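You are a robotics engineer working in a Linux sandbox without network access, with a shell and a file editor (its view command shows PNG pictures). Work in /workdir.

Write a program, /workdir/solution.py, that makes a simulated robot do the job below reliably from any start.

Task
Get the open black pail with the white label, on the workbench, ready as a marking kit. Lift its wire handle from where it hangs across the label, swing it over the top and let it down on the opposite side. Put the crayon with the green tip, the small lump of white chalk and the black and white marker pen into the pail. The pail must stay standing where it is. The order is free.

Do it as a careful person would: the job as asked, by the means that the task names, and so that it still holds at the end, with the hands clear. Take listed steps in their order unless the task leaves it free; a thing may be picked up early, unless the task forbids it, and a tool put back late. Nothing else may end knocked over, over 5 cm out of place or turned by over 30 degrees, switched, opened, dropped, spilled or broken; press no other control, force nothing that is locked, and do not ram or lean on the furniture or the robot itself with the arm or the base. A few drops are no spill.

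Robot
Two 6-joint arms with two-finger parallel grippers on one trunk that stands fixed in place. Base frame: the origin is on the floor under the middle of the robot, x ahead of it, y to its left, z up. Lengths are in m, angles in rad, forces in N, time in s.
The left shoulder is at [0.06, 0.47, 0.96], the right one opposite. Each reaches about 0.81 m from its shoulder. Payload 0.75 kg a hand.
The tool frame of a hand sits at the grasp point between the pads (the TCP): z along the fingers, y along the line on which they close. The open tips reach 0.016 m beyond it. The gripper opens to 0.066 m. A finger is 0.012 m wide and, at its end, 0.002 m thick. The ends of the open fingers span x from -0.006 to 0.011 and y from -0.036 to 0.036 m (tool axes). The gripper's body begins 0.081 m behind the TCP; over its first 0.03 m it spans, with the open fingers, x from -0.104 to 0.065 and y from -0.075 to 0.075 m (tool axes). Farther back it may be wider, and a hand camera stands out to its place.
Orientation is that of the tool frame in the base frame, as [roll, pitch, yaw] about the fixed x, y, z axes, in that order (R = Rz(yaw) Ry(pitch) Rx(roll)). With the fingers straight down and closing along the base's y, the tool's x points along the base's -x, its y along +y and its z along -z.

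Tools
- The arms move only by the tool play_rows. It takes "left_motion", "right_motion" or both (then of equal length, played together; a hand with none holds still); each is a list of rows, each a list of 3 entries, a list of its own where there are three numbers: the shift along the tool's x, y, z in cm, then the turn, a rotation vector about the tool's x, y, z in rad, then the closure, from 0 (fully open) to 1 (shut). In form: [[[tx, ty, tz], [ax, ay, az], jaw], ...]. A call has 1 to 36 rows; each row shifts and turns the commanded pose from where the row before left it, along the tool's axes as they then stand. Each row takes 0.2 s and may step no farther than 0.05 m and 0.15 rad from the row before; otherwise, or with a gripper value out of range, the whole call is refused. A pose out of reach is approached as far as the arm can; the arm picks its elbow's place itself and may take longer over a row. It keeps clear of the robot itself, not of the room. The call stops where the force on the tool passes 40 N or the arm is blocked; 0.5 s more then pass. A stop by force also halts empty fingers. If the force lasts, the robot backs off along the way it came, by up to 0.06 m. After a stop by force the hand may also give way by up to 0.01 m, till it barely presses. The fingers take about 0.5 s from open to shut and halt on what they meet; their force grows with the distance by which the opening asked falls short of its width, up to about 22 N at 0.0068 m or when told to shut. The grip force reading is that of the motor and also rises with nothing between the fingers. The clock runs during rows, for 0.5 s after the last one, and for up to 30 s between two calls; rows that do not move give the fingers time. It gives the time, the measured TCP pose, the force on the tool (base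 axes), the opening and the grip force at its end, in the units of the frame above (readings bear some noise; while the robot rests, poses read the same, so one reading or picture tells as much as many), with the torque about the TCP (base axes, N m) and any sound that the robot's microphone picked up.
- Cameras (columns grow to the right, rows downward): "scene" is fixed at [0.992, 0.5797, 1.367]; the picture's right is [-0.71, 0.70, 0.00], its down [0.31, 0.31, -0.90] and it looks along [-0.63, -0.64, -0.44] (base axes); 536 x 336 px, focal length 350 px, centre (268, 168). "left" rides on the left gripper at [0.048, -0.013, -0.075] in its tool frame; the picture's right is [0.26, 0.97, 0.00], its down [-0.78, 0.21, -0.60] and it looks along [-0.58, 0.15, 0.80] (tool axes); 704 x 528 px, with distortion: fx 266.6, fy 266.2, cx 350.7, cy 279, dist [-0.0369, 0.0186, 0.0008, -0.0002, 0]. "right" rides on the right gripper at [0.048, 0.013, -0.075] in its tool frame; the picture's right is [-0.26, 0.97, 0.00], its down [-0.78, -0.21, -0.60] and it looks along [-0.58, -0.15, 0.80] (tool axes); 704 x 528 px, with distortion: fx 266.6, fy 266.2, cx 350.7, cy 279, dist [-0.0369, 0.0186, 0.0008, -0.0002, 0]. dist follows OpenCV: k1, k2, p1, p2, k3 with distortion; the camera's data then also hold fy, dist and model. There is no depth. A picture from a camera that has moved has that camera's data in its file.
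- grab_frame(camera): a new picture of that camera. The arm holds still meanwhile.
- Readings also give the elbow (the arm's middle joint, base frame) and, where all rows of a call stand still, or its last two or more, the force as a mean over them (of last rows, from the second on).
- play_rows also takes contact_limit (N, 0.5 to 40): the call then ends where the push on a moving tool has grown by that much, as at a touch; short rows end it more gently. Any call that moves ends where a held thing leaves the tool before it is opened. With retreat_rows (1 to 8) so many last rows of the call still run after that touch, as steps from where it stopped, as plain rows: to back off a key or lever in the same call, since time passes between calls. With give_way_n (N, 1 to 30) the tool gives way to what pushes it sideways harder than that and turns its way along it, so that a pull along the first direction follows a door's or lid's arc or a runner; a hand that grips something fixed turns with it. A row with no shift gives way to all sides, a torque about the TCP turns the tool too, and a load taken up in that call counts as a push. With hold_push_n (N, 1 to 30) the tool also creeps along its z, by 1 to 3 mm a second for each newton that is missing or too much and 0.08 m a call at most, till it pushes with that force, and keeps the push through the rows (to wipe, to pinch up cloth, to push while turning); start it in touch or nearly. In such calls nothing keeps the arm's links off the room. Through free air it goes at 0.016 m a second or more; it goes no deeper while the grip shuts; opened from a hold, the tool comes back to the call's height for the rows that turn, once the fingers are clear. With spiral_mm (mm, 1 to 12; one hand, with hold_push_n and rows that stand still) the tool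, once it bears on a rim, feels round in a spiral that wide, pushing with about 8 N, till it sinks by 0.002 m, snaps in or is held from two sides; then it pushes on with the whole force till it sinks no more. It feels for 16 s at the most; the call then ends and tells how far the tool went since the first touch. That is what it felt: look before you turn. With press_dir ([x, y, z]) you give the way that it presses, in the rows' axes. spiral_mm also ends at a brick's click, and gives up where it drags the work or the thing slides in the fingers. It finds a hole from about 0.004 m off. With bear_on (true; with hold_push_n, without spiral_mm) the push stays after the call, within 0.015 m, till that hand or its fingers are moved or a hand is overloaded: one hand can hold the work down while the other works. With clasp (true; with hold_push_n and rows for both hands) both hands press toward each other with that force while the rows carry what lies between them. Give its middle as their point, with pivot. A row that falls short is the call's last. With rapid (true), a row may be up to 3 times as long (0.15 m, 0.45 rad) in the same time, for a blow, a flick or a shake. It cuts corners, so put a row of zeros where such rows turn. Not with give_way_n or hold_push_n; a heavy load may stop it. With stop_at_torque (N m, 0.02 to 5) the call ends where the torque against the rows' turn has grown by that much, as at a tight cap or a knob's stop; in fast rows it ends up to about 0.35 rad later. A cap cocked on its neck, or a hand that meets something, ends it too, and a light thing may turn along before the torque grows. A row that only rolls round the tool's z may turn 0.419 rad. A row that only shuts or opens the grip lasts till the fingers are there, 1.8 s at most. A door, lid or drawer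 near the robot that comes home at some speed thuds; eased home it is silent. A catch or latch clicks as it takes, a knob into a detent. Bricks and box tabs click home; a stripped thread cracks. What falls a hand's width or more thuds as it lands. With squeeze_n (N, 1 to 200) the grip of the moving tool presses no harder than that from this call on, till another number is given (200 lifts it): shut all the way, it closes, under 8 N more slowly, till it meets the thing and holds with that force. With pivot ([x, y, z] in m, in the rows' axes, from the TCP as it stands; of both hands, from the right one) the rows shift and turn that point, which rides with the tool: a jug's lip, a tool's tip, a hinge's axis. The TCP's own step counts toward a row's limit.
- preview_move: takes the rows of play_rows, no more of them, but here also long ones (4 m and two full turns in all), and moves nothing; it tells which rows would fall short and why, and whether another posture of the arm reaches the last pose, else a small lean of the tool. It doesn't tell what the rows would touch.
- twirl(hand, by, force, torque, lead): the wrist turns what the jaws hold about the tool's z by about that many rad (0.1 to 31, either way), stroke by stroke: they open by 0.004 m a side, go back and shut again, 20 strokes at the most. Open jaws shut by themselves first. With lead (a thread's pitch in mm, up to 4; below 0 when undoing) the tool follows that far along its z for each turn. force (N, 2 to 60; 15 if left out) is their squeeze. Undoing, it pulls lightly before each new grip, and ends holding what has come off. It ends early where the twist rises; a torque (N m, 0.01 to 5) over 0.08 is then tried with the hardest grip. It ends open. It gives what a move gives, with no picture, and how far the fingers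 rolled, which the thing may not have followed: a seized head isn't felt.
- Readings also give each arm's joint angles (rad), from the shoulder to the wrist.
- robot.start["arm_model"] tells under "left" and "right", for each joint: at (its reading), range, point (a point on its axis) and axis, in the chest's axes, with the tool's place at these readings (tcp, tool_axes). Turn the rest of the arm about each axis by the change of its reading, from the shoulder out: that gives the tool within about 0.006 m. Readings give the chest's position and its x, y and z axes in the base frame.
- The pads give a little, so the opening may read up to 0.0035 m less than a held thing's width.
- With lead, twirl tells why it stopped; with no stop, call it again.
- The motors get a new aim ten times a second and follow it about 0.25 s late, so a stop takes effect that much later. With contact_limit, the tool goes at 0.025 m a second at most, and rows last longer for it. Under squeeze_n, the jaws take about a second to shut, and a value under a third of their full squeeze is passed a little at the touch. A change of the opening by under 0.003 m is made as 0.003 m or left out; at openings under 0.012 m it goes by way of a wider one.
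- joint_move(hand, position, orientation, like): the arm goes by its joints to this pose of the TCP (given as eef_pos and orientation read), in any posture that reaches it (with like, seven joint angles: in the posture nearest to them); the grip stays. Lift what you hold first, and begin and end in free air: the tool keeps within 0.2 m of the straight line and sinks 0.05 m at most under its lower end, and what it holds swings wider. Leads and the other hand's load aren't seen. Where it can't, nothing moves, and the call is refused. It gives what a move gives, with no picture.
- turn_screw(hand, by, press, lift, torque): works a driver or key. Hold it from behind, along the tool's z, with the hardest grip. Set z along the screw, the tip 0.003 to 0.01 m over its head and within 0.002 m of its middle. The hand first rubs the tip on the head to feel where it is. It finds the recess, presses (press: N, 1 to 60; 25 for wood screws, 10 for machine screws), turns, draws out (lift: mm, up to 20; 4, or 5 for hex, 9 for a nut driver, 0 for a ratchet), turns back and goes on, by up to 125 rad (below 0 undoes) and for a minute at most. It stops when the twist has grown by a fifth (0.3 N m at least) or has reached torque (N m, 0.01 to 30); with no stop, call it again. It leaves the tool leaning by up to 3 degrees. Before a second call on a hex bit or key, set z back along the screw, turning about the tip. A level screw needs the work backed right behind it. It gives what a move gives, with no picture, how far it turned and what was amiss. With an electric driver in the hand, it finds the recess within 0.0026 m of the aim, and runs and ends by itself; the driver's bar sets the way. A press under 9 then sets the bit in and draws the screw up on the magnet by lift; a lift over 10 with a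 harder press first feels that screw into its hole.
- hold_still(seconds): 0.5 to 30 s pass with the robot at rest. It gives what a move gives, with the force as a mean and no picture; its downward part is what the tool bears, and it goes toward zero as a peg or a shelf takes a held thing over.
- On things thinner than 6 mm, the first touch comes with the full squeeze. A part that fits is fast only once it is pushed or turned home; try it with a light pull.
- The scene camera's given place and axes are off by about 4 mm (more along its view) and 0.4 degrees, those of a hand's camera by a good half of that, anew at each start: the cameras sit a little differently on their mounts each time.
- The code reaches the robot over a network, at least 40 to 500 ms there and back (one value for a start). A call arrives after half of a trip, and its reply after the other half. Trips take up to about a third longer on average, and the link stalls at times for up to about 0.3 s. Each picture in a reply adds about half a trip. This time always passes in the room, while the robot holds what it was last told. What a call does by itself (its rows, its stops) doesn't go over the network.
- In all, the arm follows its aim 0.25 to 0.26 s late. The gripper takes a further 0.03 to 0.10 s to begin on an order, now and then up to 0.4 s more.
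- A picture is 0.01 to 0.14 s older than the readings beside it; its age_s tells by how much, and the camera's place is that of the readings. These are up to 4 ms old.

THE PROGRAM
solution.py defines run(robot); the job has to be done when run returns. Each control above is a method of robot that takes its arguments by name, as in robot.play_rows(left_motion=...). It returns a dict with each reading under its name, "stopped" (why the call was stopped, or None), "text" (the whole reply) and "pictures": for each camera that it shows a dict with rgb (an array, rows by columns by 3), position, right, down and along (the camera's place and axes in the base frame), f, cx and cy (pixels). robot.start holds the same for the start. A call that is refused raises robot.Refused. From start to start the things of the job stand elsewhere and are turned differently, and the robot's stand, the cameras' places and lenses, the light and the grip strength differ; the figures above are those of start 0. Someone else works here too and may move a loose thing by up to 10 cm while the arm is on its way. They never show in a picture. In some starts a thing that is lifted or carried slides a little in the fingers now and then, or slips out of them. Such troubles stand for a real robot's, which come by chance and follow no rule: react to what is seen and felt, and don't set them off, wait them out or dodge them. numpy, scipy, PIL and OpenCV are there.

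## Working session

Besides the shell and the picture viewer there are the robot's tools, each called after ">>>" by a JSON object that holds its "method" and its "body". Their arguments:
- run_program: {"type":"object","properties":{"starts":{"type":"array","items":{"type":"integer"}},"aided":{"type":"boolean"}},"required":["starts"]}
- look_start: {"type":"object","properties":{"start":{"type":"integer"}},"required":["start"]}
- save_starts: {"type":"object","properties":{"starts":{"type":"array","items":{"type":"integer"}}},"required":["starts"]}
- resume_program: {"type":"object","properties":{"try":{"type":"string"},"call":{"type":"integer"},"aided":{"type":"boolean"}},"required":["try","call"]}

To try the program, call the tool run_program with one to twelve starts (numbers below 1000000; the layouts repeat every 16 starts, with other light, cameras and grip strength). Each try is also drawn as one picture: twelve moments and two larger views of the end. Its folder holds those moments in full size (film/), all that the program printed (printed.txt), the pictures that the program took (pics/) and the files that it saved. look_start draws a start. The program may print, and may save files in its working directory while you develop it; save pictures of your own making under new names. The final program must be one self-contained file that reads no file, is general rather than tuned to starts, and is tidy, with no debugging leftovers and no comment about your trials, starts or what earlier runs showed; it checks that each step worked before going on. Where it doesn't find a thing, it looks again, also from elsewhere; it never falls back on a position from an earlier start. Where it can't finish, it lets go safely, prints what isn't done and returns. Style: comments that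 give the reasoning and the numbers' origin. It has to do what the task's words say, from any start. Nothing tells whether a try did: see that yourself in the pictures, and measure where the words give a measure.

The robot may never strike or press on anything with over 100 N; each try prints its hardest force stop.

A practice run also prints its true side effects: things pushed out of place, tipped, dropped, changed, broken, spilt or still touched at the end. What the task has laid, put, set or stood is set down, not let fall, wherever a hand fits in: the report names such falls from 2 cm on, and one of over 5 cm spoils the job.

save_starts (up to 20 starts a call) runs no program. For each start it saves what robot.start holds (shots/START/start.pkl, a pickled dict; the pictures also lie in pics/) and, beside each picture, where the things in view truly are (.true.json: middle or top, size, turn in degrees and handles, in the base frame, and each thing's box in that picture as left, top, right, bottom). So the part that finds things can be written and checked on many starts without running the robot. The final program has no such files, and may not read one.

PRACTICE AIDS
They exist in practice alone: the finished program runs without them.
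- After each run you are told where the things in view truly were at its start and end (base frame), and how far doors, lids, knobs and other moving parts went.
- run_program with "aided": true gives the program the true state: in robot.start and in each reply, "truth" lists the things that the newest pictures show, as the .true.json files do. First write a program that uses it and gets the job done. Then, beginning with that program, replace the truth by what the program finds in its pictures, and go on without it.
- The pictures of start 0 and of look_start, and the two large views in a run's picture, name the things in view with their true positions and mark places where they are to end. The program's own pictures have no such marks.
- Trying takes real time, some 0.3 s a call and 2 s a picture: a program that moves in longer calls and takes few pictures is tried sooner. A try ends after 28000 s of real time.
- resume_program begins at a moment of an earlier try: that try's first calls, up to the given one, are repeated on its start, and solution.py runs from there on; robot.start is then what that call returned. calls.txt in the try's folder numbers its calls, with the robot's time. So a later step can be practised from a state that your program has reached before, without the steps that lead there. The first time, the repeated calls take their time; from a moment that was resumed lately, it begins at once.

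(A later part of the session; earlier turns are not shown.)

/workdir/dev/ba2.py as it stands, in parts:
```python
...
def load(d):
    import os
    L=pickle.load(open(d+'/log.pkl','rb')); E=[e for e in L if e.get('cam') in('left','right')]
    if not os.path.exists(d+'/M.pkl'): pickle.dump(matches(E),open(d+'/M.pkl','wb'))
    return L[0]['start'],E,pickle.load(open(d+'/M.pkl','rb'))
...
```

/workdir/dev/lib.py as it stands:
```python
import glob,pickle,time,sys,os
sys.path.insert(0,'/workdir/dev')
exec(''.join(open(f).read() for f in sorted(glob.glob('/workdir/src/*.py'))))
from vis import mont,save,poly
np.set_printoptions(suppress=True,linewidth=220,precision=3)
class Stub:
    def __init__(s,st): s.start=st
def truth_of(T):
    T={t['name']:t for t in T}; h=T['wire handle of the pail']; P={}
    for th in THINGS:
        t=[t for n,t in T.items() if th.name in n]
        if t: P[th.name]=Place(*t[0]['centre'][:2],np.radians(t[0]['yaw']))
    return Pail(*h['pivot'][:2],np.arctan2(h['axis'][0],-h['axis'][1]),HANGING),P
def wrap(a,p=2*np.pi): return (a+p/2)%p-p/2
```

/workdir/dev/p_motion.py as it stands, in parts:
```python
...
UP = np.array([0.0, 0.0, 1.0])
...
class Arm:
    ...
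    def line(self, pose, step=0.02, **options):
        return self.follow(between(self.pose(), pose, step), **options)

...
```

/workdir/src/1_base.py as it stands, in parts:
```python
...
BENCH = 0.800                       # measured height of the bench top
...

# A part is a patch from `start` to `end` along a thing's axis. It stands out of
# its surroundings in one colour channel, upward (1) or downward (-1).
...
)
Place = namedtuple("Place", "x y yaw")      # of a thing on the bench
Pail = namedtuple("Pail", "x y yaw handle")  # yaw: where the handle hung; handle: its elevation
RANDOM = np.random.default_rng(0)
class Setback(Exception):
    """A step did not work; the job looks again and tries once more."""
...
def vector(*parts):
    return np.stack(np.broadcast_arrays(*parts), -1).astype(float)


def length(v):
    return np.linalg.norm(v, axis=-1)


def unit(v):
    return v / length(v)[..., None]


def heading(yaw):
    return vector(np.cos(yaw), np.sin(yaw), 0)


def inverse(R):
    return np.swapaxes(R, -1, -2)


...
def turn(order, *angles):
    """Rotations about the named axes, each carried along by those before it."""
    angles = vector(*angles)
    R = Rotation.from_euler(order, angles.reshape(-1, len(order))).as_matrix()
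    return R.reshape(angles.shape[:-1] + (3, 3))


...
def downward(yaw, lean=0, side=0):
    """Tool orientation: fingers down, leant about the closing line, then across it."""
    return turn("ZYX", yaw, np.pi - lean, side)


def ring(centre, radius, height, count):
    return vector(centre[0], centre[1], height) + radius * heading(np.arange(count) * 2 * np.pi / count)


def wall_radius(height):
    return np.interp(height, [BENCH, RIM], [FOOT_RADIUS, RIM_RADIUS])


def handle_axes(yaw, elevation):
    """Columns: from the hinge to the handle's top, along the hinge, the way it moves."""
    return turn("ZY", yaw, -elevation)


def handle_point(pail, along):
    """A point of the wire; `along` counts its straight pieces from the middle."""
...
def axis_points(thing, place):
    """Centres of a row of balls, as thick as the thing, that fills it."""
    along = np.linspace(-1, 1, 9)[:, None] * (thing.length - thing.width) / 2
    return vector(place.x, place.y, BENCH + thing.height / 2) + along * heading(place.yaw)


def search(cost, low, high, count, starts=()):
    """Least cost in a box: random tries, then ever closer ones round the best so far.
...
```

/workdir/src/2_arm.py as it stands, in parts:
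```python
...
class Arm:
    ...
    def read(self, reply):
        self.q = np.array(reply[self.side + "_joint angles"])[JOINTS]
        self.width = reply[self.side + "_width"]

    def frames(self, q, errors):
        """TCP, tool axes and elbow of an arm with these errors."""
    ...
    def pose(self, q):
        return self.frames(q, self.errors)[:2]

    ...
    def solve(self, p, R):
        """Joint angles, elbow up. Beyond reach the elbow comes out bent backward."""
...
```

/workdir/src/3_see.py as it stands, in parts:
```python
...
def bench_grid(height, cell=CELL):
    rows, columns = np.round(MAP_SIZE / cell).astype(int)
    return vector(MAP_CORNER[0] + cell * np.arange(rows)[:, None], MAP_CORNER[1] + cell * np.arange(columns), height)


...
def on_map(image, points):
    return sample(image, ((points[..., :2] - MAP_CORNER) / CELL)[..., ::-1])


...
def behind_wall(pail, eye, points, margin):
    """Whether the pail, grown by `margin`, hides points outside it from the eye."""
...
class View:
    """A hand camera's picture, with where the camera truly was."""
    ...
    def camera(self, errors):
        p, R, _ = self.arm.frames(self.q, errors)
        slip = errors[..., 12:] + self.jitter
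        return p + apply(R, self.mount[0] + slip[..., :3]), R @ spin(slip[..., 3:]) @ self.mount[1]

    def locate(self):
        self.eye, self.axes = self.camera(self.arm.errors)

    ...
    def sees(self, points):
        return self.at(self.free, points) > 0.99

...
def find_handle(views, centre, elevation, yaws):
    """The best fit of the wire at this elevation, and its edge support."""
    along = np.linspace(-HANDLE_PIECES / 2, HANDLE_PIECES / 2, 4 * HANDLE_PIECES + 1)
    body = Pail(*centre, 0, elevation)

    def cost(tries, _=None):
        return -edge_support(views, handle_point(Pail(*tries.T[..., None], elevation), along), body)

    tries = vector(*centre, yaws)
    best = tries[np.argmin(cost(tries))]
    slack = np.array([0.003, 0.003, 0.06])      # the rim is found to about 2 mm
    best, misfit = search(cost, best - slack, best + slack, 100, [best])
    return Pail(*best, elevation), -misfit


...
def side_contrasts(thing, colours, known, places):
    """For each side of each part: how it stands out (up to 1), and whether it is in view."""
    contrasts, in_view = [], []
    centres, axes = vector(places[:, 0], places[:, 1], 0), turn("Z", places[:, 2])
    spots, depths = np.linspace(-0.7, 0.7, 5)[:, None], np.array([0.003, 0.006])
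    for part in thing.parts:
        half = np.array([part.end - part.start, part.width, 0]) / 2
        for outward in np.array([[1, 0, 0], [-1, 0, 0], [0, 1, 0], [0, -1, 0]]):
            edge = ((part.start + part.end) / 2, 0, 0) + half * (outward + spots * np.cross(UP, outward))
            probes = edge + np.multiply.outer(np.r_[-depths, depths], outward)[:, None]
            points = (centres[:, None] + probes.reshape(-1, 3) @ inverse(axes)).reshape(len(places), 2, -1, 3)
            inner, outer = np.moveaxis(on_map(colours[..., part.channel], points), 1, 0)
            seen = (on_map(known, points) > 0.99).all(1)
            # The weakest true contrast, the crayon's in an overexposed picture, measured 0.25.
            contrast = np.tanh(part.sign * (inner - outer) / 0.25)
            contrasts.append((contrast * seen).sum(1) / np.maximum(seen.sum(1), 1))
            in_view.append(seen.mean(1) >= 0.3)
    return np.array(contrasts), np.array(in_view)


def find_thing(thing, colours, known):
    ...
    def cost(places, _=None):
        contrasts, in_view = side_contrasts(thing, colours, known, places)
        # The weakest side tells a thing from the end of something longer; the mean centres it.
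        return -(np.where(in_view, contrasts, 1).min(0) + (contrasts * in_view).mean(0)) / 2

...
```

View /workdir/m.png

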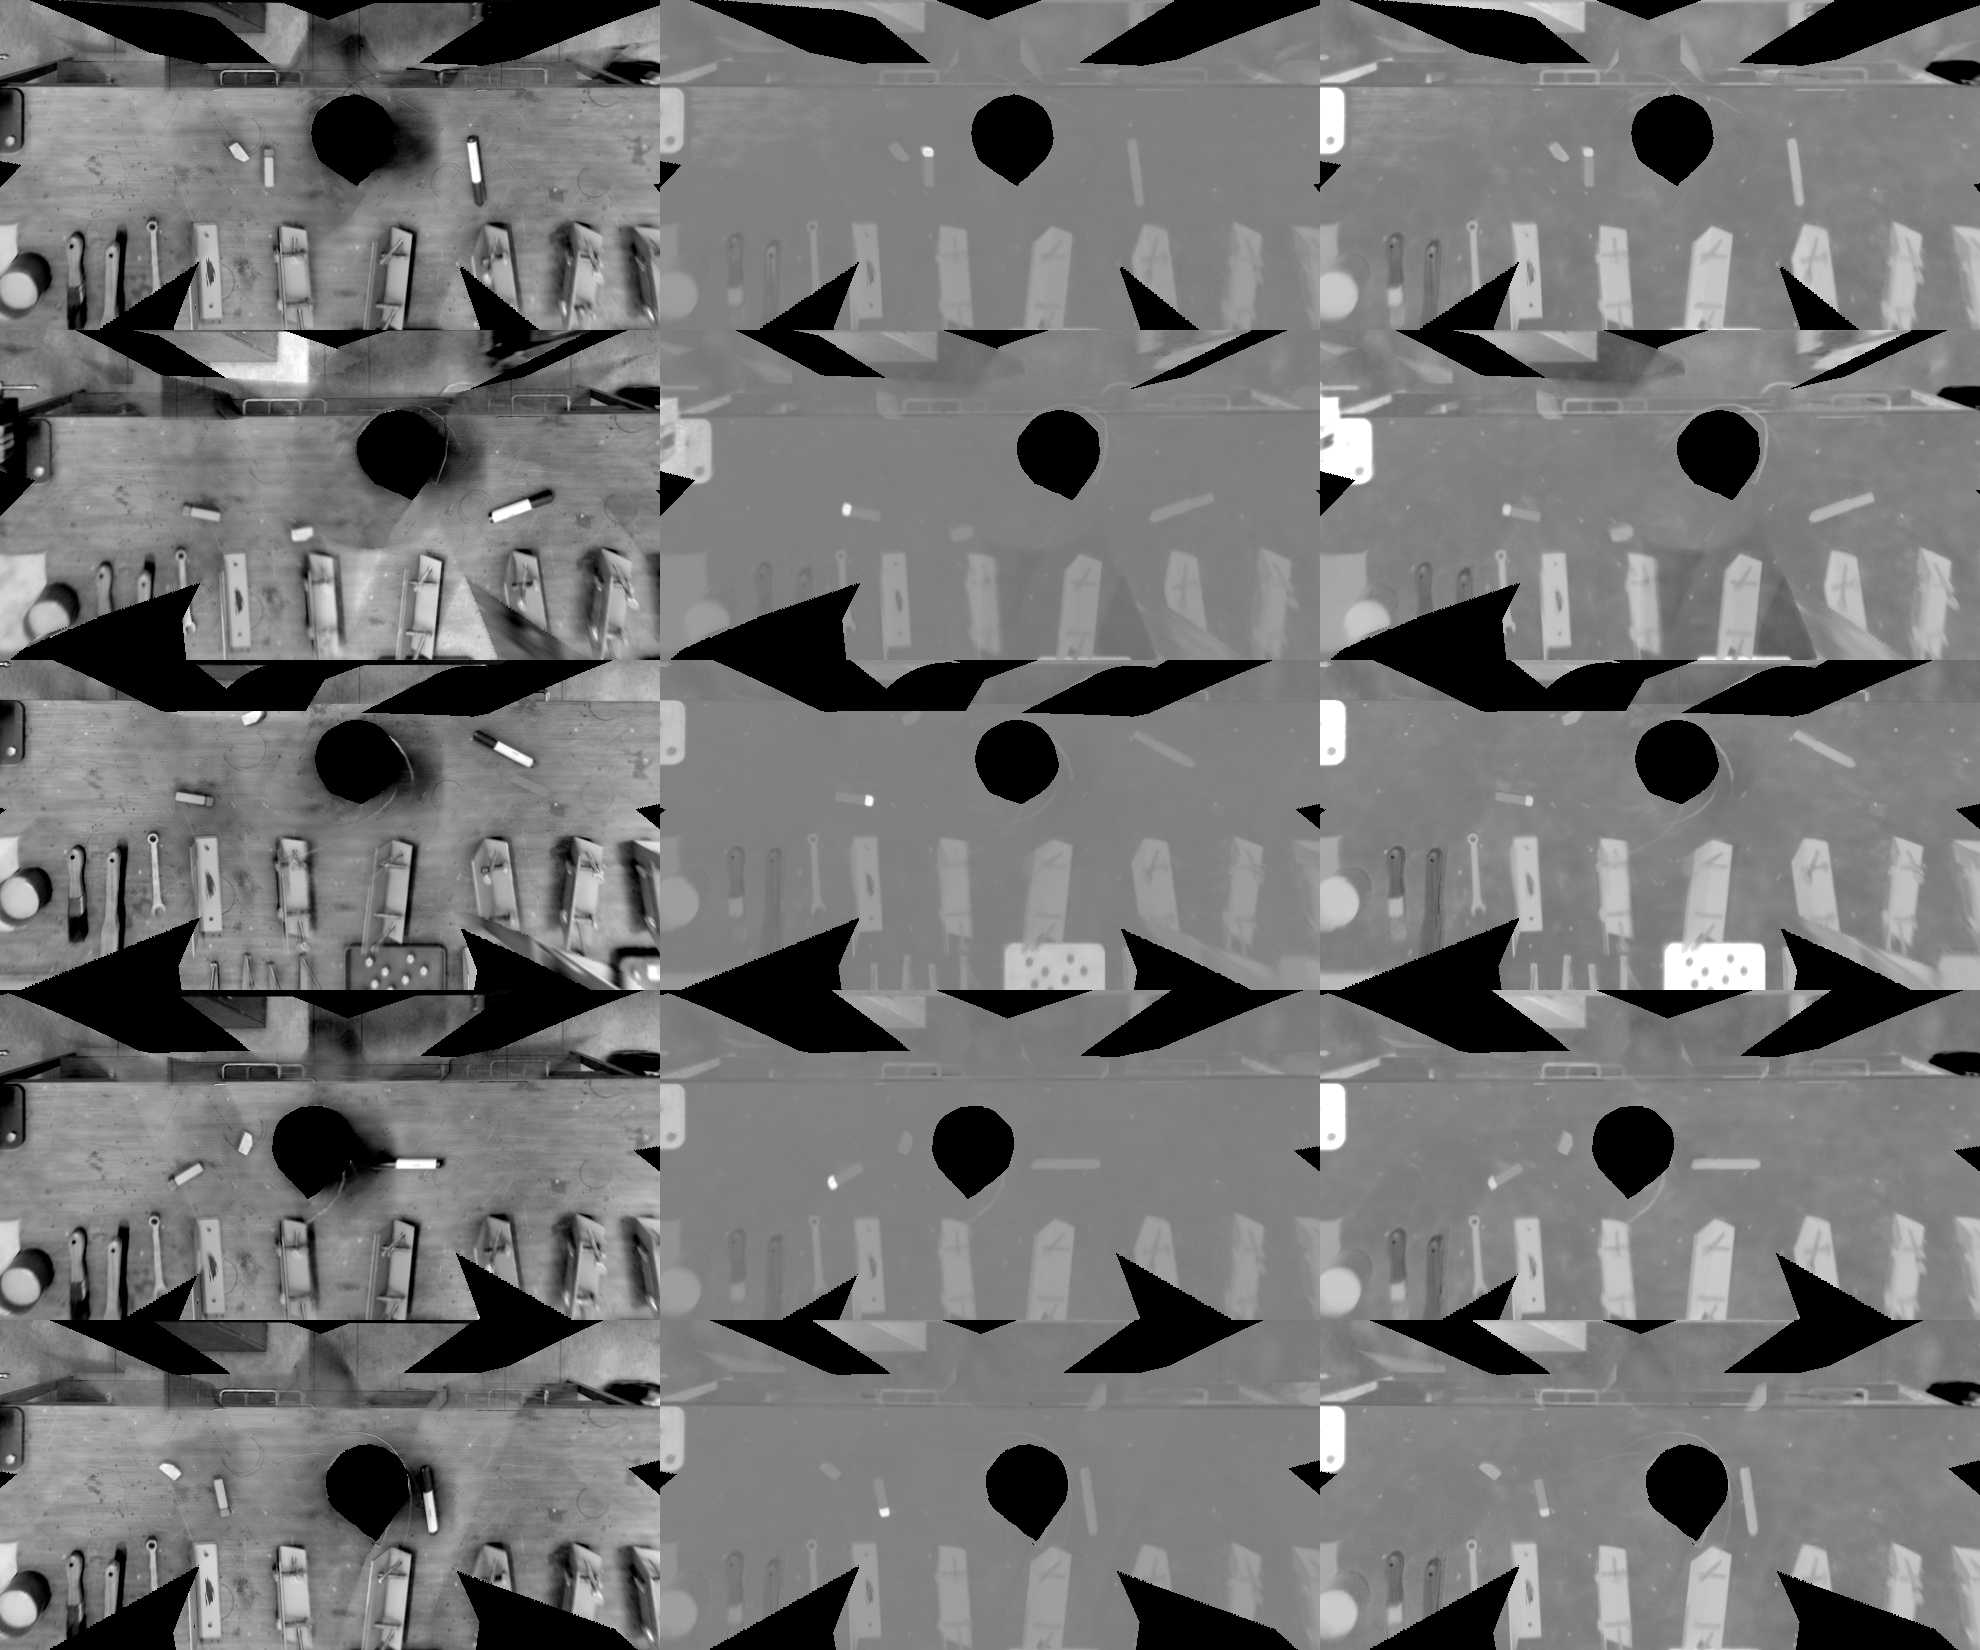

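```bash
cd /workdir; python3 - <<'E'
import re
s=open('src/1_base.py').read()
a=s.index('# A part is a patch'); b=s.index('Place = namedtuple')
s=s[:a]+'''# A part is a patch from `start` to `end` along a thing's axis. In one colour channel it
# stands out of its surroundings, by `contrast` at least (measured when overexposed).
PALE, GREEN, GREY = range(3)
Part = namedtuple("Part", "start end width channel contrast")
Thing = namedtuple("Thing", "name length width height parts")
THINGS = (                          # all sizes measured
    Thing("marker pen", 0.135, 0.018, 0.018,
          (Part(-0.059, 0.020, 0.018, PALE, 0.4), Part(-0.067, 0.067, 0.019, GREY, 0.2))),
    Thing("crayon", 0.076, 0.018, 0.016,
          (Part(-0.037, -0.020, 0.018, GREEN, 0.4), Part(-0.019, 0.038, 0.017, PALE, 0.25))),
    Thing("chalk", 0.046, 0.024, 0.014,
          (Part(-0.021, 0.021, 0.022, PALE, 0.3), Part(-0.021, 0.021, 0.022, GREY, 0.17))),
)
'''+s[b:]
open('src/1_base.py','w').write(s)
s=open('src/3_see.py').read()
s=s.replace('''            # The weakest true contrast, the crayon's in an overexposed picture, measured 0.25.
            contrast = np.tanh(part.sign * (inner - outer) / 0.25)
''','''            contrast = np.tanh((inner - outer) / part.contrast)
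''')
s=s.replace("np.where(in_view, contrasts, 1).min(0)","np.where(in_view, contrasts, 0.4).min(0)")
s=s.replace("slack = np.array([0.003, 0.003, 0.06])      # the rim is found to about 2 mm","slack = np.array([0.002, 0.002, 0.06])      # the rim is found to about 2 mm")
open('src/3_see.py','w').write(s)
E
python3 dev/t2.py runs/013_start2 runs/014_start* | grep -v times | cut -c1-120
cat > dev/t3.py <<'E'
from lib import *
L=pickle.load(open('runs/013_start2/log.pkl','rb')); st=L[0]['start']; A=Arm(Stub(st),'left'); e=L[1]; A.read(e['r']); V=View(A,e['pic'])
G=vector(np.arange(.26,.76,.03)[:,None],np.arange(-.54,.55,.03),BENCH).reshape(-1,3)
pails=[Pail(.40,.05,0,0),Pail(.53,.08,0,0),Pail(.5,-.04,0,0),Pail(.44,.13,0,0)]
def cov(q):
    V.q=q; V.locate(); out=[]
    for m in (1,-1):
        g=G*[1,m,1]; s=V.sees(g); d=length(g-V.eye); qual=s*np.clip((.42/d)**2*(V.eye[2]-BENCH)/d*1.2,0,1)
        for p in pails:
            pp=Pail(p.x,p.y*m,0,0); rim=ring(pp,.1,.92,16)
            out.append(np.r_[qual*~behind_wall(pp,V.eye,g,.003), V.sees(rim)*~behind_wall(pp,V.eye,rim,.003)])
    return np.array(out).reshape(2,len(pails),-1)
free=np.array([np.r_[length(G[:,:2]-p[:2])>.095,np.ones(16)*8] for p in pails])
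def fix(c):
    c=c.copy(); c[1,:,-16:]=np.roll(c[1,:,-16:][:,::-1],1,1); return c
X=RANDOM.uniform([.25,.02,1.09,-1.9,-.8,-.8],[.55,.45,1.22,1.9,.8,.8],(12000,6)); Q=A.solve(X[:,:3].round(2),downward(*np.radians((np.degrees(X[:,3:].T)/5).round()*5)))
ok=(Q[:,2]>.9)&(Q[:,4]>.6)&(Q[:,4]<1.9)&(abs(Q[:,3])<.9)&(abs(Q[:,5])<2.2); X,Q=X[ok][:2500],Q[ok][:2500]
Cs=np.array([fix(cov(q)) for q in Q],np.float32); print(Cs.shape)
def score(tot): return ((1-np.exp(-1.5*tot))*free).sum((-1,-2))/free.sum()
sel=list(range(5)); S=Cs.sum(1)
for it in range(20):
    k=it%5; rest=[j for i,j in enumerate(sel) if i!=k]; sc=score(S[rest].sum(0)+S)
    div=np.array([np.minimum(np.std(np.vstack([Q[rest],q]),0)[[2,3,4,5]]/[.35,.35,.35,1.],1).mean() for q in Q]); sel[k]=int(np.argmax(sc+.1*div))
tot=S[sel].sum(0); print(score(tot),((tot<.25)*free).sum()/free.sum())
for j in sel: print(X[j,:3].round(2),(np.degrees(X[j,3:])/5).round()*5,Q[j].round(2))
print((tot[0,:-16].reshape(17,-1)*4).astype(int).clip(0,9).astype(str).tolist().__repr__().replace("', '",'').replace("], [","\n"))
E
python3 dev/t3.py
```

```text
runs/013_start2 links 28 [5, 5] [ 1.3  0.6 -0.5 -4.1 -0.6 -2.3] [ 0.3 -0.  -0.1 -1.5 -0.2 -0.3] [ 3.5 -0.7 -3.3] [ 2.6  
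  rim [0.8 0.9] 0.55 wire [ 0.1 -0.6] 1.0 0.56 swung 0.11
   marker pen [2.9 0.3] -1 [(0.89, 2), (0.89, 3), (0.48, 403), (0.44, 433)]
   crayon [ 0.4 -1.7] 2 [(0.9, 1), (0.36, 528), (0.28, 515), (0.23, 409)]
   chalk [-1.5 -1.9] -5 [(0.88, 2), (0.53, 212), (0.47, 198), (0.45, 465)]
runs/014_start17 links 23 [5, 5] [ 0.6 -0.1  0.  -3.   0.8  0.2] [-0.3 -0.1  0.1  2.5 -1.1  4.7] [ 4.8 -0.2 -1.9] [ 0.7 
  rim [-2.9  6.2] 0.57 wire [-3.7  6.8] 3.1 0.47 swung 0.06
   marker pen [-6.6  4.5] -1 [(0.89, 7), (0.89, 8), (0.41, 1061), (0.38, 688)]
   crayon [0.5 4.8] -3 [(0.89, 4), (0.39, 335), (0.28, 630), (0.28, 488)]
   chalk [-3.4  4.7] -2 [(0.8, 5), (0.58, 450), (0.55, 405), (0.5, 282)]
runs/014_start22 links 25 [5, 5] [-1.1  0.1 -0.8  2.9 -0.1 -1. ] [-0.8 -0.4  0.3  1.8 -1.1  1.6] [ 2.5 -0.2 -1.7] [ 2.1 
  rim [5.1 0.1] 0.57 wire [6.9 0.3] -0.8 0.40 swung 0.13
   marker pen [8.7 0.1] -1 [(0.81, 8), (0.81, 8), (0.46, 387), (0.39, 529)]
   crayon [5.6 1. ] 1 [(0.94, 5), (0.34, 384), (0.23, 643), (0.23, 496)]
   chalk [ 4.9 -2.9] -1 [(0.82, 5), (0.52, 521), (0.51, 271), (0.48, 851)]
runs/014_start25 links 27 [5, 5] [-0.7  0.2 -0.4  0.5 -0.7 -1.9] [ 0.9  0.3 -0.6 -2.3 -2.8  1.5] [-2.8  2.3 -0. ] [2.5 0
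  rim [7.9 0.7] 0.58 wire [9.5 2.6] 1.2 0.38 swung 0.18
   marker pen [8.2 2.3] 1 [(0.91, 8), (0.91, 8), (0.49, 544), (0.32, 545)]
   crayon [10.5 -0.2] -1 [(0.89, 10), (0.34, 359), (0.23, 463), (0.22, 463)]
   chalk [10.9 -0. ] -0 [(0.88, 10), (0.5, 321), (0.48, 368), (0.47, 824)]
runs/014_start31 links 28 [5, 5] [-0.3 -0.3 -0.3  1.9 -0.3  2.3] [-0.4 -0.3 -0.1  0.2  0.8 -0.4] [-0.1 -0.6  1.1] [ 3.4 
  rim [ 1.  -1.3] 0.58 wire [ 0.8 -1.7] 0.4 0.59 swung 0.10
   marker pen [ 4.2 -3. ] -1 [(0.89, 5), (0.89, 5), (0.48, 481), (0.38, 332)]
   crayon [ 1.2 -2.3] 0 [(0.9, 2), (0.34, 439), (0.22, 435), (0.19, 457)]
   chalk [ 1.6 -1.6] -3 [(0.87, 2), (0.6, 315), (0.54, 291), (0.54, 994)]
(2500, 2, 4, 645)
0.9473234285773902 0.0
[0.32 0.33 1.09] [-105.  -15.    5.] [ 0.64 -0.1   1.62 -0.22  1.8  -1.22]
[0.38 0.35 1.17] [15.  5. 30.] [ 0.1  -0.23  1.54  0.46  1.55  0.39]
[0.46 0.34 1.09] [ 5. 30. 20.] [ 0.23 -0.17  1.78  0.22  0.94  0.15]
[0.27 0.05 1.13] [-20.  15.   0.] [ 1.19  0.31  0.93 -0.2   1.72  0.79]
[0.44 0.31 1.2 ] [ 95. -45. -10.] [0.05 0.2  1.04 0.85 1.88 1.91]
[['4478999696777789999999987766959998744'
'4779999999997779999999777999999999774'
'7899999999999979999989799999999999987'
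'8889999999999999990000999999899999888'
'8889999999999999980000079999899999888'
'8899999999899999980000066988899999988'
'7899999999966889870000226668999999987'
'4999999996665558773005225555999999994'
'9999999999966679665576634699999999999'
'8999999999999766657777777999999999998'
'5898999999977798897999988799999888985'
'4788889997577689999999977857888888874'
'6677887777557999999999997557777887766'
'6897666667788899999999988877666667986'
'5777856669877777988897777789666587775'
'5457788888887777778777777888888877545'
'2225777777777666665666667777777775222']]
```

```bash
cd /workdir
cat > src/4_plan.py <<'E'
# ---------------------------------------------------------------- planning

CLUTTER_TOP = 0.870     # the tallest measured thing within reach is a bolted bracket
WANTED_GAP = 0.014      # calibration and tracking each leave some 3 mm, at worst twice that
COST_LIMIT = 30         # plans dearer than this are not carried out; see path_cost
HOVER = 0.09            # from this far back the camera sees a whole thing between the fingers
PINCH_OPENING = 0.026   # leaves 11 mm on each side of the wire
PINCH_DEPTH = 0.013     # the wire lies this far up the pads


def box_points(low, high):
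    """Points about 0.013 m apart on a box's front face and round its back edge."""
    x, y = (np.linspace(a, b, round((b - a) / 0.013) + 1) for a, b in zip(low[:2], high[:2]))
    face = vector(x[:, None], y, high[2])
    back = np.vstack([face[0], face[-1], face[1:-1, 0], face[1:-1, -1]])[::2] * (1, 1, 0) + low[2] * UP
    return np.vstack([face.reshape(-1, 3), back])


# The hand's measured outline in the tool frame: finger rail, motor block and camera.
BODY = np.vstack([box_points((-0.030, -0.077, -0.095), (0.035, 0.077, -0.069)),
                  box_points((-0.108, -0.023, -0.130), (-0.040, 0.023, -0.088)),
                  box_points((0.045, -0.035, -0.090), (0.068, 0.035, -0.064))])
HAND = np.vstack([FINGER, FINGER * (1, -1, 1), BODY])
HAND_SPREAD = np.r_[np.repeat([0.5, -0.5], len(FINGER)), np.zeros(len(BODY))]   # shift per m of opening
LINK_RADIUS = 0.04      # wrist and forearm, measured

Load = namedtuple("Load", "points radius")      # balls held in the hand, in the tool frame
NO_LOAD = Load(np.zeros((0, 3)), 0.0)
Plan = namedtuple("Plan", "cost arm choice")    # choice: the values that the search settled on
Moves = namedtuple("Moves", "p R opening dislike load", defaults=[NO_LOAD])


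def excess(value, scale):
    """A cost that begins at zero and reaches 1 at `scale`."""
    return (np.maximum(value, 0) / scale) ** 2


def footprints(places, margin):
    """A map with ones where these things lie."""
    covered = np.zeros(bench_grid(0).shape[:2], np.uint8)
    for thing, place in places.items():
        ends = np.round((axis_points(thing, place)[[0, -1], :2] - MAP_CORNER) / CELL).astype(int)[:, ::-1]
        cv2.line(covered, *ends.tolist(), 1, round((thing.width + 2 * margin) / CELL))
    return covered


def closeness(occupied):
    """A map of one less the distance to anything occupied, so that off the map is free."""
    distance = CELL * cv2.distanceTransform(np.uint8(occupied == 0), cv2.DIST_L2, 5)
    return np.float32(np.maximum(1 - distance, 0))


class World:
    """What the arms have to keep clear of."""

    def __init__(self, pail=None, clutter=None, places=None, hollow=False, handle=True):
        """With `hollow` the hand may reach into the pail and through its handle."""
        self.pail, self.hollow, self.handle = pail, hollow, handle
        self.layers = [] if pail is None else [(closeness(clutter), CLUTTER_TOP),
                                               (closeness(footprints(places, 0)), BENCH + 0.02)]

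    def gap(self, points):
        height = points[..., 2]
        if self.pail is None:
            return height - RIM             # the pail may stand anywhere
        # The fingertips have to go down to the bench, and brushing it does no harm.
        gap = height - BENCH + WANTED_GAP - 0.002
        for near, top in self.layers:
            gap = np.minimum(gap, np.hypot(1 - on_map(near, points), np.maximum(height - top, 0)))
        local = points - (self.pail.x, self.pail.y, HINGE)
        outside, above = np.hypot(local[..., 0], local[..., 1]) - wall_radius(height), height - RIM
        outside = (np.abs(outside) if self.hollow else outside) - HALF_WALL
        gap = np.minimum(gap, np.hypot(np.maximum(outside, 0), np.maximum(above, 0))
                         + np.minimum(np.maximum(outside, above), 0))
        if self.handle:
            out, along, off = np.moveaxis(local @ handle_axes(self.pail.yaw, self.pail.handle), -1, 0)
            beyond = (np.hypot(out / HANDLE_REACH, along / HANDLE_HALF_SPAN) - 1) * HANDLE_HALF_SPAN
            beyond = np.maximum(np.abs(beyond) if self.hollow else np.maximum(beyond, 0), -out)
            gap = np.minimum(gap, np.hypot(beyond, off) - 0.002)
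        return gap

    def arm_gap(self, arm, q, opening, load=NO_LOAD):
        """The least gap of hand, load, wrist and forearm in each posture."""
        p, R, elbow = arm.frames(q, arm.errors)
        wrist = p - arm.hand * R[..., 2]
        hand = HAND + vector(0, np.asarray(opening)[..., None] * HAND_SPREAD, 0)
        links = np.stack([wrist + back * R[..., 2] for back in (0.07, 0.035)]
                         + [wrist + share * (elbow - wrist) for share in np.linspace(0, 0.75, 6)], -2)
        gap = np.minimum(self.gap(p[..., None, :] + hand @ inverse(R)).min(-1), self.gap(links).min(-1) - LINK_RADIUS)
        if load.points.size:
            gap = np.minimum(gap, self.gap(p[..., None, :] + load.points @ inverse(R)).min(-1) - load.radius)
        return gap


def posture_cost(arm, q):
    cost = (excess(np.maximum(arm.limits[0] - q, q - arm.limits[1]) + 0.12, 0.015).sum(-1)
            + excess(0.9 - q[..., ELBOW], 0.12)             # see Arm.follow
            + excess(0.55 - q[..., ELBOW], 0.02)
            + excess(0.4 - q[..., WRIST], 0.04)             # a straight wrist makes the rolls race
            + excess(np.abs(q[..., FOREARM]) - 1.3, 0.2))
    # A joint that leaps between two steps has run off the end of its range.
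    return cost.max(-1) + excess(np.abs(np.diff(q, axis=-2)).max((-1, -2)) - 0.5, 0.05)


def path_cost(world, arm, moves, bound):
    """About 1 for each mild drawback; a gap of 4 mm costs 10, and touching passes COST_LIMIT."""
    q = arm.solve(moves.p, moves.R)
    cost = moves.dislike + posture_cost(arm, q)
    worth = cost < bound
    if worth.any():
        opening = np.broadcast_to(moves.opening, q.shape[:2])[worth]
        points = moves.load.points
        load = Load(points[worth] if points.ndim > 2 else points, moves.load.radius)
        gap = world.arm_gap(arm, q[worth], opening, load)
        pinch = excess(WANTED_GAP - gap, 0.004) + excess(0.004 - gap, 0.0009)
        cost[worth] += (3 * pinch.max(-1) + pinch.mean(-1)) / 4 * 1.3
    return cost


def plan(world, arm, shape, low, high, starts=()):
    """The best of the moves that shape(choices) describes."""
    def cost(tries, bound):
        if np.isinf(bound):
            # Of the first tries only the tenth with the best postures is checked for gaps.
            rough = path_cost(world, arm, shape(tries), -np.inf)
            bound = np.quantile(rough, 0.1)
            return np.where(rough < bound, path_cost(world, arm, shape(tries), bound), np.inf)
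        return path_cost(world, arm, shape(tries), bound)

    choice, least = search(cost, low, high, 2500, starts)
    return Plan(least, arm, choice)


def carry_out(found, shape):
    """A plan's joint angles and moves."""
    moves = shape(found.choice[None])
    return found.arm.solve(moves.p, moves.R)[0], moves


# Swivel against the thing's axis, lean, side tilt, place along the thing, and the room
# beside each finger. More than 0.2 rad of side tilt lifts one finger over the thing.
GRASP_RANGE = (-np.pi, -0.95, -0.2, -1, 0.007), (np.pi, 0.95, 0.2, 1, 0.018)


def grasp_moves(thing, place, choices, steps=5):
    """From a hover straight along the fingers to a thing on the bench."""
    swivel, lean, side, offset, room = choices.T
    endwise = (thing.length < OPEN - 0.014) & (np.abs(np.cos(swivel)) < 0.6)
    skew = (swivel - endwise * np.pi / 2 + np.pi / 2) % np.pi - np.pi / 2
    # Of a long thing only the 0.046 m beside the fingers add to its width.
    across = thing.width * np.abs(np.cos(swivel)) + min(thing.length, 0.046) * np.abs(np.sin(swivel))
    opening = np.minimum(across + 2 * room, OPEN)
    offset = offset * (thing.length / 2 - 0.018)
    R = downward(place.yaw + swivel, lean, side)
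    spot = vector(place.x, place.y, BENCH + thing.height / 2) + offset[:, None] * heading(place.yaw)
    # The lowest corner of the fingers stops 2 mm over the bench.
    tips = BENCH + 0.002 + (opening / 2 + 0.003) * np.abs(np.sin(side)) + 0.008 * np.abs(np.sin(lean))
    p = spot + R[..., 2] * ((tips - spot[:, 2]) / R[:, 2, 2] - TIP)[:, None] - 0.002 * R[..., 0]
    # The closing pads turn the thing into line with them.
    lying = axis_points(thing, Place(0, 0, 0))[:, :1] - offset[:, None, None]
    held = (spot[:, None] + lying * heading(place.yaw + skew)[:, None] - p[:, None]) @ R
    dislike = ((lean / 0.6) ** 2 + (side / 0.12) ** 2 + (skew / 0.2) ** 2 + (offset / 0.025) ** 2
               + endwise * (4 + (skew / 0.1) ** 2) + excess(0.018 - (opening - across) / 2, 0.006))
    back = np.linspace(HOVER, 0, steps)[:, None]
    # The thing itself may lie close to something, so it only has to stay out of it.
    return Moves(p[:, None] - back * R[:, None, :, 2], R[:, None], opening[:, None], dislike,
                 Load(held[:, None], thing.width / 2 - 0.01))


# Yaw, lean, side tilt; the thing's place against the rim's middle; slant of the way in.
DROP_RANGE = (-np.pi, -1.1, -1.1, -0.06, -0.06, -0.1, 0), (np.pi, 1.1, 1.1, 0.06, 0.06, 0.02, 1)


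def drop_moves(pail, load, opening, choices, steps=6):
    """From above the rim as far into the pail as the hand, which is wider than it, can go."""
    R = downward(*choices[:, :3].T)
    p = (pail.x, pail.y, RIM) + choices[:, 3:6] - R @ load.points.mean(0)
    held = p[:, None] + load.points @ inverse(R)
    way = unit(UP - choices[:, 6:] * (UP + R[..., 2]))
    lowest = np.minimum(held[..., 2].min(1) - load.radius, p[:, 2] - TIP)
    back = np.linspace(1, 0, steps)[:, None] * ((RIM + 0.03 - lowest) / way[:, 2])[:, None, None]
    # The thing may have slid in the fingers: keep all of it 0.025 m inside the wall.
    spread = length(held[..., :2] - (pail.x, pail.y)).max(1) + load.radius
    dislike = (choices[:, 5] + 0.1) / 0.015 + excess(spread - RIM_RADIUS + 0.025, 0.005)
    return Moves(p[:, None] + back * way[:, None], R[:, None], opening, dislike, load)


# The piece of wire to take; then the hand's outward tilt about the hinge and its lean
# along the wire, each at the start, in the middle and at the end of the swing.
SWING_RANGE = (-3.99, 0.0, -1.2, -1.5, -0.8, -0.8, -0.8), (3.99, 1.9, 1.4, 1.2, 0.8, 0.8, 0.8)


def swing_moves(pail, flip, choices, steps=(3, 12, 2)):
    """Up to the wire, round the hinge with it, and away; `steps` counts the poses of each.

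    The pads close square to the middle of one straight piece. Askew they would
    turn the light pail until the wire lay flat on them.
    """
    piece = np.floor(choices[:, :1]) + 0.5
    done = np.r_[np.zeros(steps[0]), np.linspace(0, 1, steps[1]), np.ones(steps[2])]
    back = np.r_[np.linspace(0.07, 0, steps[0] + 1)[:-1], np.zeros(steps[1]), np.linspace(0, 0.045, steps[2] + 1)[1:]]
    blend = np.array([np.interp(done, [0, 0.5, 1], knot) for knot in np.eye(3)])
    tilt, lean, elevation = choices[:, 1:4] @ blend, choices[:, 4:7] @ blend, HANGING + done * (SWUNG - HANGING)
    angle = piece * np.pi / HANDLE_PIECES
    bend = np.arctan2(HANDLE_REACH * np.sin(angle), HANDLE_HALF_SPAN * np.cos(angle))
    roll = np.pi / 2 - elevation - tilt     # 0: the fingers point at the hinge, one on each side of the hoop
    pointing_in = np.array([[0, 0, -1], [-1, 0, 0], [0, 1, 0]])
    R = handle_axes(pail.yaw, elevation) @ turn("ZY", bend, -roll) @ pointing_in @ turn("YZ", lean, flip * np.pi)
    wire = handle_point(pail._replace(handle=elevation), piece)
    p = wire - (back + TIP - PINCH_DEPTH)[:, None] * R[..., 2] - 0.002 * R[..., 0]
    # Pieces far from the middle have a short lever, and a changing lean twists the wire.
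    dislike = ((piece[:, 0] / 1.5) ** 2 + ((lean / 0.4) ** 2 + np.sin(roll) ** 2).mean(1)
               + ((np.diff(choices[:, 4:7]) / 0.4) ** 2).sum(1))
    holding = (back == 0) & (done > 0) & (done < 1)
    return Moves(p, R, np.where(holding, 0.004, PINCH_OPENING), dislike)


def route(world, arm, goal, load=NO_LOAD):
    """Joint angles that lead to `goal`, by way of two corners if the straight way is not clear."""
    start = arm.q

    def corners(choices):
        shifts = np.pad(choices.reshape(-1, 2, 3), ((0, 0), (1, 1), (0, 3)))
        return np.array([start, start, goal, goal]) + shifts

    shares = np.r_[np.linspace(0, 1, 7)[:-1], np.linspace(1, 2, 17)[:-1], np.linspace(2, 3, 7)]
    blend = np.array([np.interp(shares, range(4), knot) for knot in np.eye(4)]).T
    end_gaps = world.arm_gap(arm, np.array([start, goal]), arm.width, load)

    def cost(choices, bound):
        q = blend @ corners(choices)
        p = arm.pose(q)[0]
        travel = np.cumsum(length(np.diff(p, axis=1, prepend=p[:, :1])), 1)
        costs = 10 * travel[:, -1] + excess(min(0.9, start[ELBOW], goal[ELBOW]) - q[..., ELBOW].min(1), 0.05)
        worth = costs < bound
        if worth.any():
            # At speed the hand strays by 0.02 m; the gap may shrink only toward the route's ends.
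            wanted = np.minimum(np.minimum(end_gaps[0] + travel / 4, end_gaps[1] + (travel[:, -1:] - travel) / 4), 0.035)
            costs[worth] += excess(wanted[worth] - world.arm_gap(arm, q[worth], arm.width, load), 0.004).max(1)
        return costs

    choice = np.zeros(6)
    if cost(choice[None], np.inf)[0] > cost(choice[None], -np.inf)[0] + 0.5:
        lifts = [np.array([0, -lift, 0, 0, -lift, 0]) for lift in (0.2, 0.4, 0.6)]
        choice, least = search(cost, np.tile([-0.4, -0.8, -0.3], 2), np.tile([0.4, 0.1, 0.5], 2), 60, lifts)
        if least > COST_LIMIT:
            raise Setback(f"there is no clear way for the {arm.side} arm")
    path, points = [], corners(choice[None])[0]
    for a, b in zip(points, points[1:]):
        # Rows of at most 0.03 m and 0.12 rad: 0.15 m a second shakes nothing loose.
        travel = length(np.diff(arm.pose(np.linspace(a, b, 9))[0], axis=0)).sum()
        count = int(np.ceil(max(travel / 0.03, np.abs(b - a).max() / 0.12)))
        path += list(np.linspace(a, b, count + 1)[1:])
    return np.array(path + [goal])


E
cat > dev/t4.py <<'E'
from lib import *
from functools import partial
import json
def layout(i):
    st=pickle.load(open(f'shots/{i}/start.pkl','rb')); T=json.load(open(f'shots/{i}/pics/000_scene.true.json'))['things']; pail,P=truth_of(T)
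    return st,pail,{th:P[th.name] for th in THINGS}
if __name__=='__main__':
  for i in map(int,sys.argv[1:]):
    st,pail,P=layout(i); arms=[Arm(Stub(st),h) for h in('left','right')]; cl=np.zeros(bench_grid(0).shape[:2],np.uint8); t0=time.time(); out=[]
    for th,pl in P.items():
        W=World(pail,cl,{k:v for k,v in P.items() if k is not th}); sh=partial(grasp_moves,th,pl)
        g=min((plan(W,a,sh,*GRASP_RANGE) for a in arms),key=lambda p:p.cost); q,m=carry_out(g,sh)
        load=Load(m.load.points[0,0],th.width/2); W=World(pail,cl,{},hollow=True); sh=partial(drop_moves,pail,load,th.width+.016)
        d=plan(W,g.arm,sh,*DROP_RANGE); q2,m2=carry_out(d,sh)
        print(i,'%-6s'%th.name[:6],g.arm.side[0],'%5.1f'%g.cost,np.degrees(g.choice[:3]).round().astype(int),g.choice[3:].round(3),'q2 %.2f'%q[:,2].min(),'| drop %.1f'%d.cost,'tilt %.0f'%np.degrees(np.arccos(-m2.R[0,0,2,2])),(d.choice[3:6]*1e3).round(),'q2 %.2f'%q2[:,2].min())
    t1=time.time(); W=World(pail,cl,{},handle=False); res=[]
    for a in arms:
        for flip in(0,1):
            sh=partial(swing_moves,pail,flip); res.append((plan(W,a,sh,*SWING_RANGE),sh))
    s,sh=min(res,key=lambda r:r[0].cost); q,m=carry_out(s,sh)
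    print(i,'swing yaw %.0f'%np.degrees(pail.yaw),[round(float(r[0].cost),1) for r in res],np.floor(s.choice[0])+.5,np.degrees(s.choice[1:]).round().astype(int),'q2 %.2f gap %.3f'%(q[:,2].min(),W.arm_gap(s.arm,q,m.opening).min()),'t %.1f %.1f'%(t1-t0,time.time()-t1))
E
export OMP_NUM_THREADS=1 OPENBLAS_NUM_THREADS=1; python3 dev/t4.py 0 1 2 3 4 5 6 7 > /tmp/a.txt 2>&1 & python3 dev/t4.py 8 9 10 11 12 13 14 15 > /tmp/b.txt 2>&1; wait; cat /tmp/a.txt /tmp/b.txt
```

```text
0 marker l   0.0 [0 0 0] [-0.001  0.018] q2 1.45 | drop 5.6 tilt 32 [ -0.  -0. -18.] q2 1.01
0 crayon r   1.7 [175 -36  -3] [-0.222  0.018] q2 0.87 | drop 6.2 tilt 44 [-16. -18.  -7.] q2 0.89
0 chalk  r   0.0 [-180    0    0] [-0.003  0.018] q2 1.64 | drop 6.8 tilt 47 [ -3. -20.   3.] q2 0.89
0 swing yaw -117 [5.1, 5.1, 126.2, 83.0] -1.5 [ 93  18 -58 -20 -13 -11] q2 0.88 gap 0.008 t 3.1 5.4
1 marker l   0.0 [180   0   0] [-0.     0.018] q2 1.20 | drop 5.6 tilt 32 [  0.   0. -18.] q2 1.52
1 crayon r   0.0 [-180    0    0] [0.001 0.018] q2 1.22 | drop 6.4 tilt 43 [  5. -10.  -4.] q2 0.89
1 chalk  r   3.4 [-10 -41  -7] [-0.167  0.018] q2 0.86 | drop 6.1 tilt 42 [-12.  -4.  -9.] q2 0.88
1 swing yaw 154 [3.7, 5.0, 7.4, 5.8] 0.5 [93 15 33 40 27 21] q2 0.85 gap 0.011 t 3.0 5.5
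2 marker l   0.0 [-180    0    0] [0.001 0.018] q2 1.20 | drop 5.5 tilt 34 [ -0.  -5. -18.] q2 0.91
2 crayon r   1.2 [ 3  8 -5] [0.769 0.017] q2 0.88 | drop 5.1 tilt 36 [-19.  -2. -24.] q2 0.90
2 chalk  r   0.0 [180   0   0] [0.033 0.018] q2 1.05 | drop 4.8 tilt 38 [ 13.  13. -28.] q2 0.88
2 swing yaw -159 [2.0, 5.5, 12.3, 9.1] -0.5 [86 54 50  5  0 -7] q2 0.82 gap 0.011 t 3.1 6.0
3 marker l   0.0 [180   0   0] [0.    0.018] q2 1.03 | drop 6.0 tilt 39 [ -7.  -4. -12.] q2 0.91
3 crayon r   0.0 [-180    3    0] [0.008 0.018] q2 0.90 | drop 4.5 tilt 22 [ -6.   1. -34.] q2 0.90
3 chalk  r   0.1 [-180   13    0] [0.334 0.018] q2 0.89 | drop 3.3 tilt 22 [  6.   8. -51.] q2 0.91
3 swing yaw 141 [5.4, 5.0, 3.8, 3.9] 0.5 [86 43 50 21 18 17] q2 0.79 gap 0.009 t 3.4 5.8
4 marker l   0.0 [-180    0    0] [-0.     0.018] q2 1.52 | drop 5.4 tilt 30 [  0.  -1. -24.] q2 1.01
4 crayon r   0.0 [-180    0    0] [0.001 0.018] q2 1.25 | drop 4.3 tilt 32 [ 14.  10. -36.] q2 0.94
4 chalk  r   0.0 [-180    0    0] [-0.004  0.018] q2 2.17 | drop 4.9 tilt 26 [ -5.   5. -27.] q2 0.89
4 swing yaw -20 [26.7, 25.3, 5.5, 6.3] -1.5 [ 94   0 -58 -26 -17 -13] q2 0.79 gap 0.008 t 3.3 6.0
5 marker l   0.0 [-180    0    0] [0.003 0.018] q2 1.59 | drop 5.7 tilt 36 [ -6.  -3. -15.] q2 0.91
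5 crayon r   0.0 [-180    0    0] [0.    0.018] q2 1.31 | drop 3.2 tilt 17 [ 19.   1. -52.] q2 0.91
5 chalk  r   0.0 [180   0   0] [-0.008  0.018] q2 1.91 | drop 2.9 tilt 13 [ 10.   1. -57.] q2 0.88
5 swing yaw 117 [5.1, 5.0, 4.6, 4.7] 1.5 [ 94  39 -30  24  15  13] q2 0.88 gap 0.008 t 3.3 6.0
6 marker l   0.0 [180   0   0] [-0.001  0.018] q2 2.05 | drop 5.5 tilt 33 [  2.   3. -20.] q2 1.39
6 crayon r   0.0 [-180    0    0] [0.003 0.018] q2 1.50 | drop 3.8 tilt 26 [  3.   8. -43.] q2 0.93
6 chalk  r   0.0 [-180    0    0] [0.012 0.018] q2 1.77 | drop 4.7 tilt 26 [ 16.   3. -32.] q2 0.88
6 swing yaw 53 [1.2, 1.1, 2382.6, 2261.1] 0.5 [90 30 43 -5 -2 -1] q2 0.87 gap 0.012 t 2.7 6.5
7 marker l   0.0 [-180    0    0] [0.002 0.018] q2 1.32 | drop 5.5 tilt 33 [ -0.  -3. -20.] q2 0.91
7 crayon r   0.0 [180   0   0] [-0.002  0.018] q2 1.60 | drop 4.1 tilt 29 [  5.  11. -39.] q2 0.92
7 chalk  r   0.0 [-180    0    0] [-0.001  0.018] q2 1.03 | drop 4.1 tilt 30 [  8.  16. -38.] q2 0.89
7 swing yaw 63 [5.8, 2.2, 1090.2, 1218.3] 0.5 [84 41 53 -5  4 11] q2 0.82 gap 0.010 t 3.2 6.6
8 marker l   0.0 [-180    0    0] [0.001 0.018] q2 1.51 | drop 5.7 tilt 33 [  1.   2. -17.] q2 1.50
8 crayon r   0.0 [-180    0    0] [-0.     0.018] q2 1.83 | drop 6.4 tilt 43 [-13.   2.  -5.] q2 0.89
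8 chalk  r   0.4 [ 0 20 -1] [-0.722  0.018] q2 1.75 | drop 5.7 tilt 47 [  9.  13. -16.] q2 0.88
8 swing yaw -121 [2.0, 2.1, 357.8, 309.4] -0.5 [ 92  19 -37 -21 -12  -9] q2 0.96 gap 0.010 t 3.0 5.6
9 marker l   0.1 [-180   -8    1] [-0.019  0.018] q2 0.90 | drop 6.6 tilt 42 [ 7.  1. -2.] q2 0.90
9 crayon r   0.0 [180   0   0] [0.002 0.018] q2 1.05 | drop 4.6 tilt 24 [  2.   8. -31.] q2 0.89
9 chalk  r   4.2 [168  27  10] [-0.196  0.018] q2 0.86 | drop 3.5 tilt 29 [ 11.  19. -48.] q2 0.89
9 swing yaw 61 [6.5, 4.6, 1085.0, 1241.1] 0.5 [82 62 45  7 17 32] q2 0.79 gap 0.009 t 3.4 5.8
10 marker l   0.0 [-180   -1    0] [-0.005  0.018] q2 1.00 | drop 5.7 tilt 35 [  4.   1. -17.] q2 1.01
10 crayon r   0.0 [-180   -4    0] [-0.022  0.018] q2 0.90 | drop 7.1 tilt 51 [-22. -10.   6.] q2 0.89
10 chalk  r   0.0 [180   0   0] [0.    0.018] q2 1.45 | drop 7.1 tilt 50 [-14. -21.   7.] q2 0.90
10 swing yaw -38 [2398.0, 2520.6, 8.4, 14.1] -1.5 [ 84  28 -50 -36 -26 -21] q2 0.74 gap 0.006 t 2.5 6.1
11 marker l   0.0 [180   0   0] [-0.001  0.018] q2 1.37 | drop 5.8 tilt 38 [ 15.   3. -16.] q2 0.97
11 crayon r   0.0 [180   0   0] [0.002 0.018] q2 1.37 | drop 4.3 tilt 23 [ 13.  -6. -35.] q2 0.89
11 chalk  r   0.0 [-180    0    0] [-0.014  0.018] q2 1.54 | drop 3.8 tilt 27 [ 12.  17. -43.] q2 0.88
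11 swing yaw 153 [5.0, 5.1, 4.6, 3.0] 0.5 [85 15 35  6 16 21] q2 0.82 gap 0.010 t 2.8 5.6
12 marker l   0.0 [-180    0    0] [-0.002  0.018] q2 1.45 | drop 5.4 tilt 30 [ -0.   0. -26.] q2 1.42
12 crayon r   0.0 [-180    0    0] [-0.003  0.018] q2 1.97 | drop 5.7 tilt 35 [  3.  10. -15.] q2 0.89
12 chalk  r   0.3 [ 1 15 -2] [-0.064  0.018] q2 0.89 | drop 4.8 tilt 40 [ 15.  14. -29.] q2 0.93
12 swing yaw 174 [2.1, 5.0, 7.2, 3.7] 0.5 [93 24 54 19 12 10] q2 0.84 gap 0.011 t 3.0 6.1
13 marker l   0.0 [-180    0    0] [0.001 0.018] q2 0.98 | drop 5.7 tilt 34 [ -2.  -2. -15.] q2 0.88
13 crayon r   0.0 [180   1   0] [0.014 0.018] q2 0.90 | drop 5.1 tilt 39 [ 10.  16. -24.] q2 0.89
13 chalk  r   0.4 [-179  -20    1] [-0.984  0.018] q2 1.45 | drop 5.0 tilt 32 [ -5.   6. -25.] q2 0.89
13 swing yaw 160 [5.3, 5.2, 6.2, 3.8] 0.5 [84 21 35  1 17 29] q2 0.79 gap 0.010 t 3.6 5.9
14 marker l   0.0 [-180    0    0] [0.001 0.018] q2 0.93 | drop 5.7 tilt 37 [ -0. -11. -15.] q2 1.19
14 crayon r   0.0 [-180    0    0] [0.003 0.018] q2 1.30 | drop 3.9 tilt 27 [  6.  15. -42.] q2 0.91
14 chalk  r   0.0 [0 0 0] [0.025 0.018] q2 1.12 | drop 4.1 tilt 20 [  1.  10. -39.] q2 0.88
14 swing yaw 61 [2.4, 1.6, 1405.1, 1503.3] 0.5 [88 22 57 -6 -4 -3] q2 0.89 gap 0.011 t 3.3 6.8
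15 marker l  10.1 [ 23  19 -11] [0.162 0.016] q2 0.78 | drop 5.0 tilt 32 [ 18.  12. -25.] q2 0.91
15 crayon r   0.0 [ 0 -1  0] [0.021 0.018] q2 0.90 | drop 7.0 tilt 46 [-14. -22.   3.] q2 0.88
15 chalk  r   0.0 [-180    0    0] [0.024 0.018] q2 1.47 | drop 6.9 tilt 46 [-15. -18.   3.] q2 0.89
15 swing yaw 157 [5.1, 5.0, 8.1, 8.1] -0.5 [26 32 58  2  2  2] q2 0.89 gap 0.006 t 3.1 6.0
```

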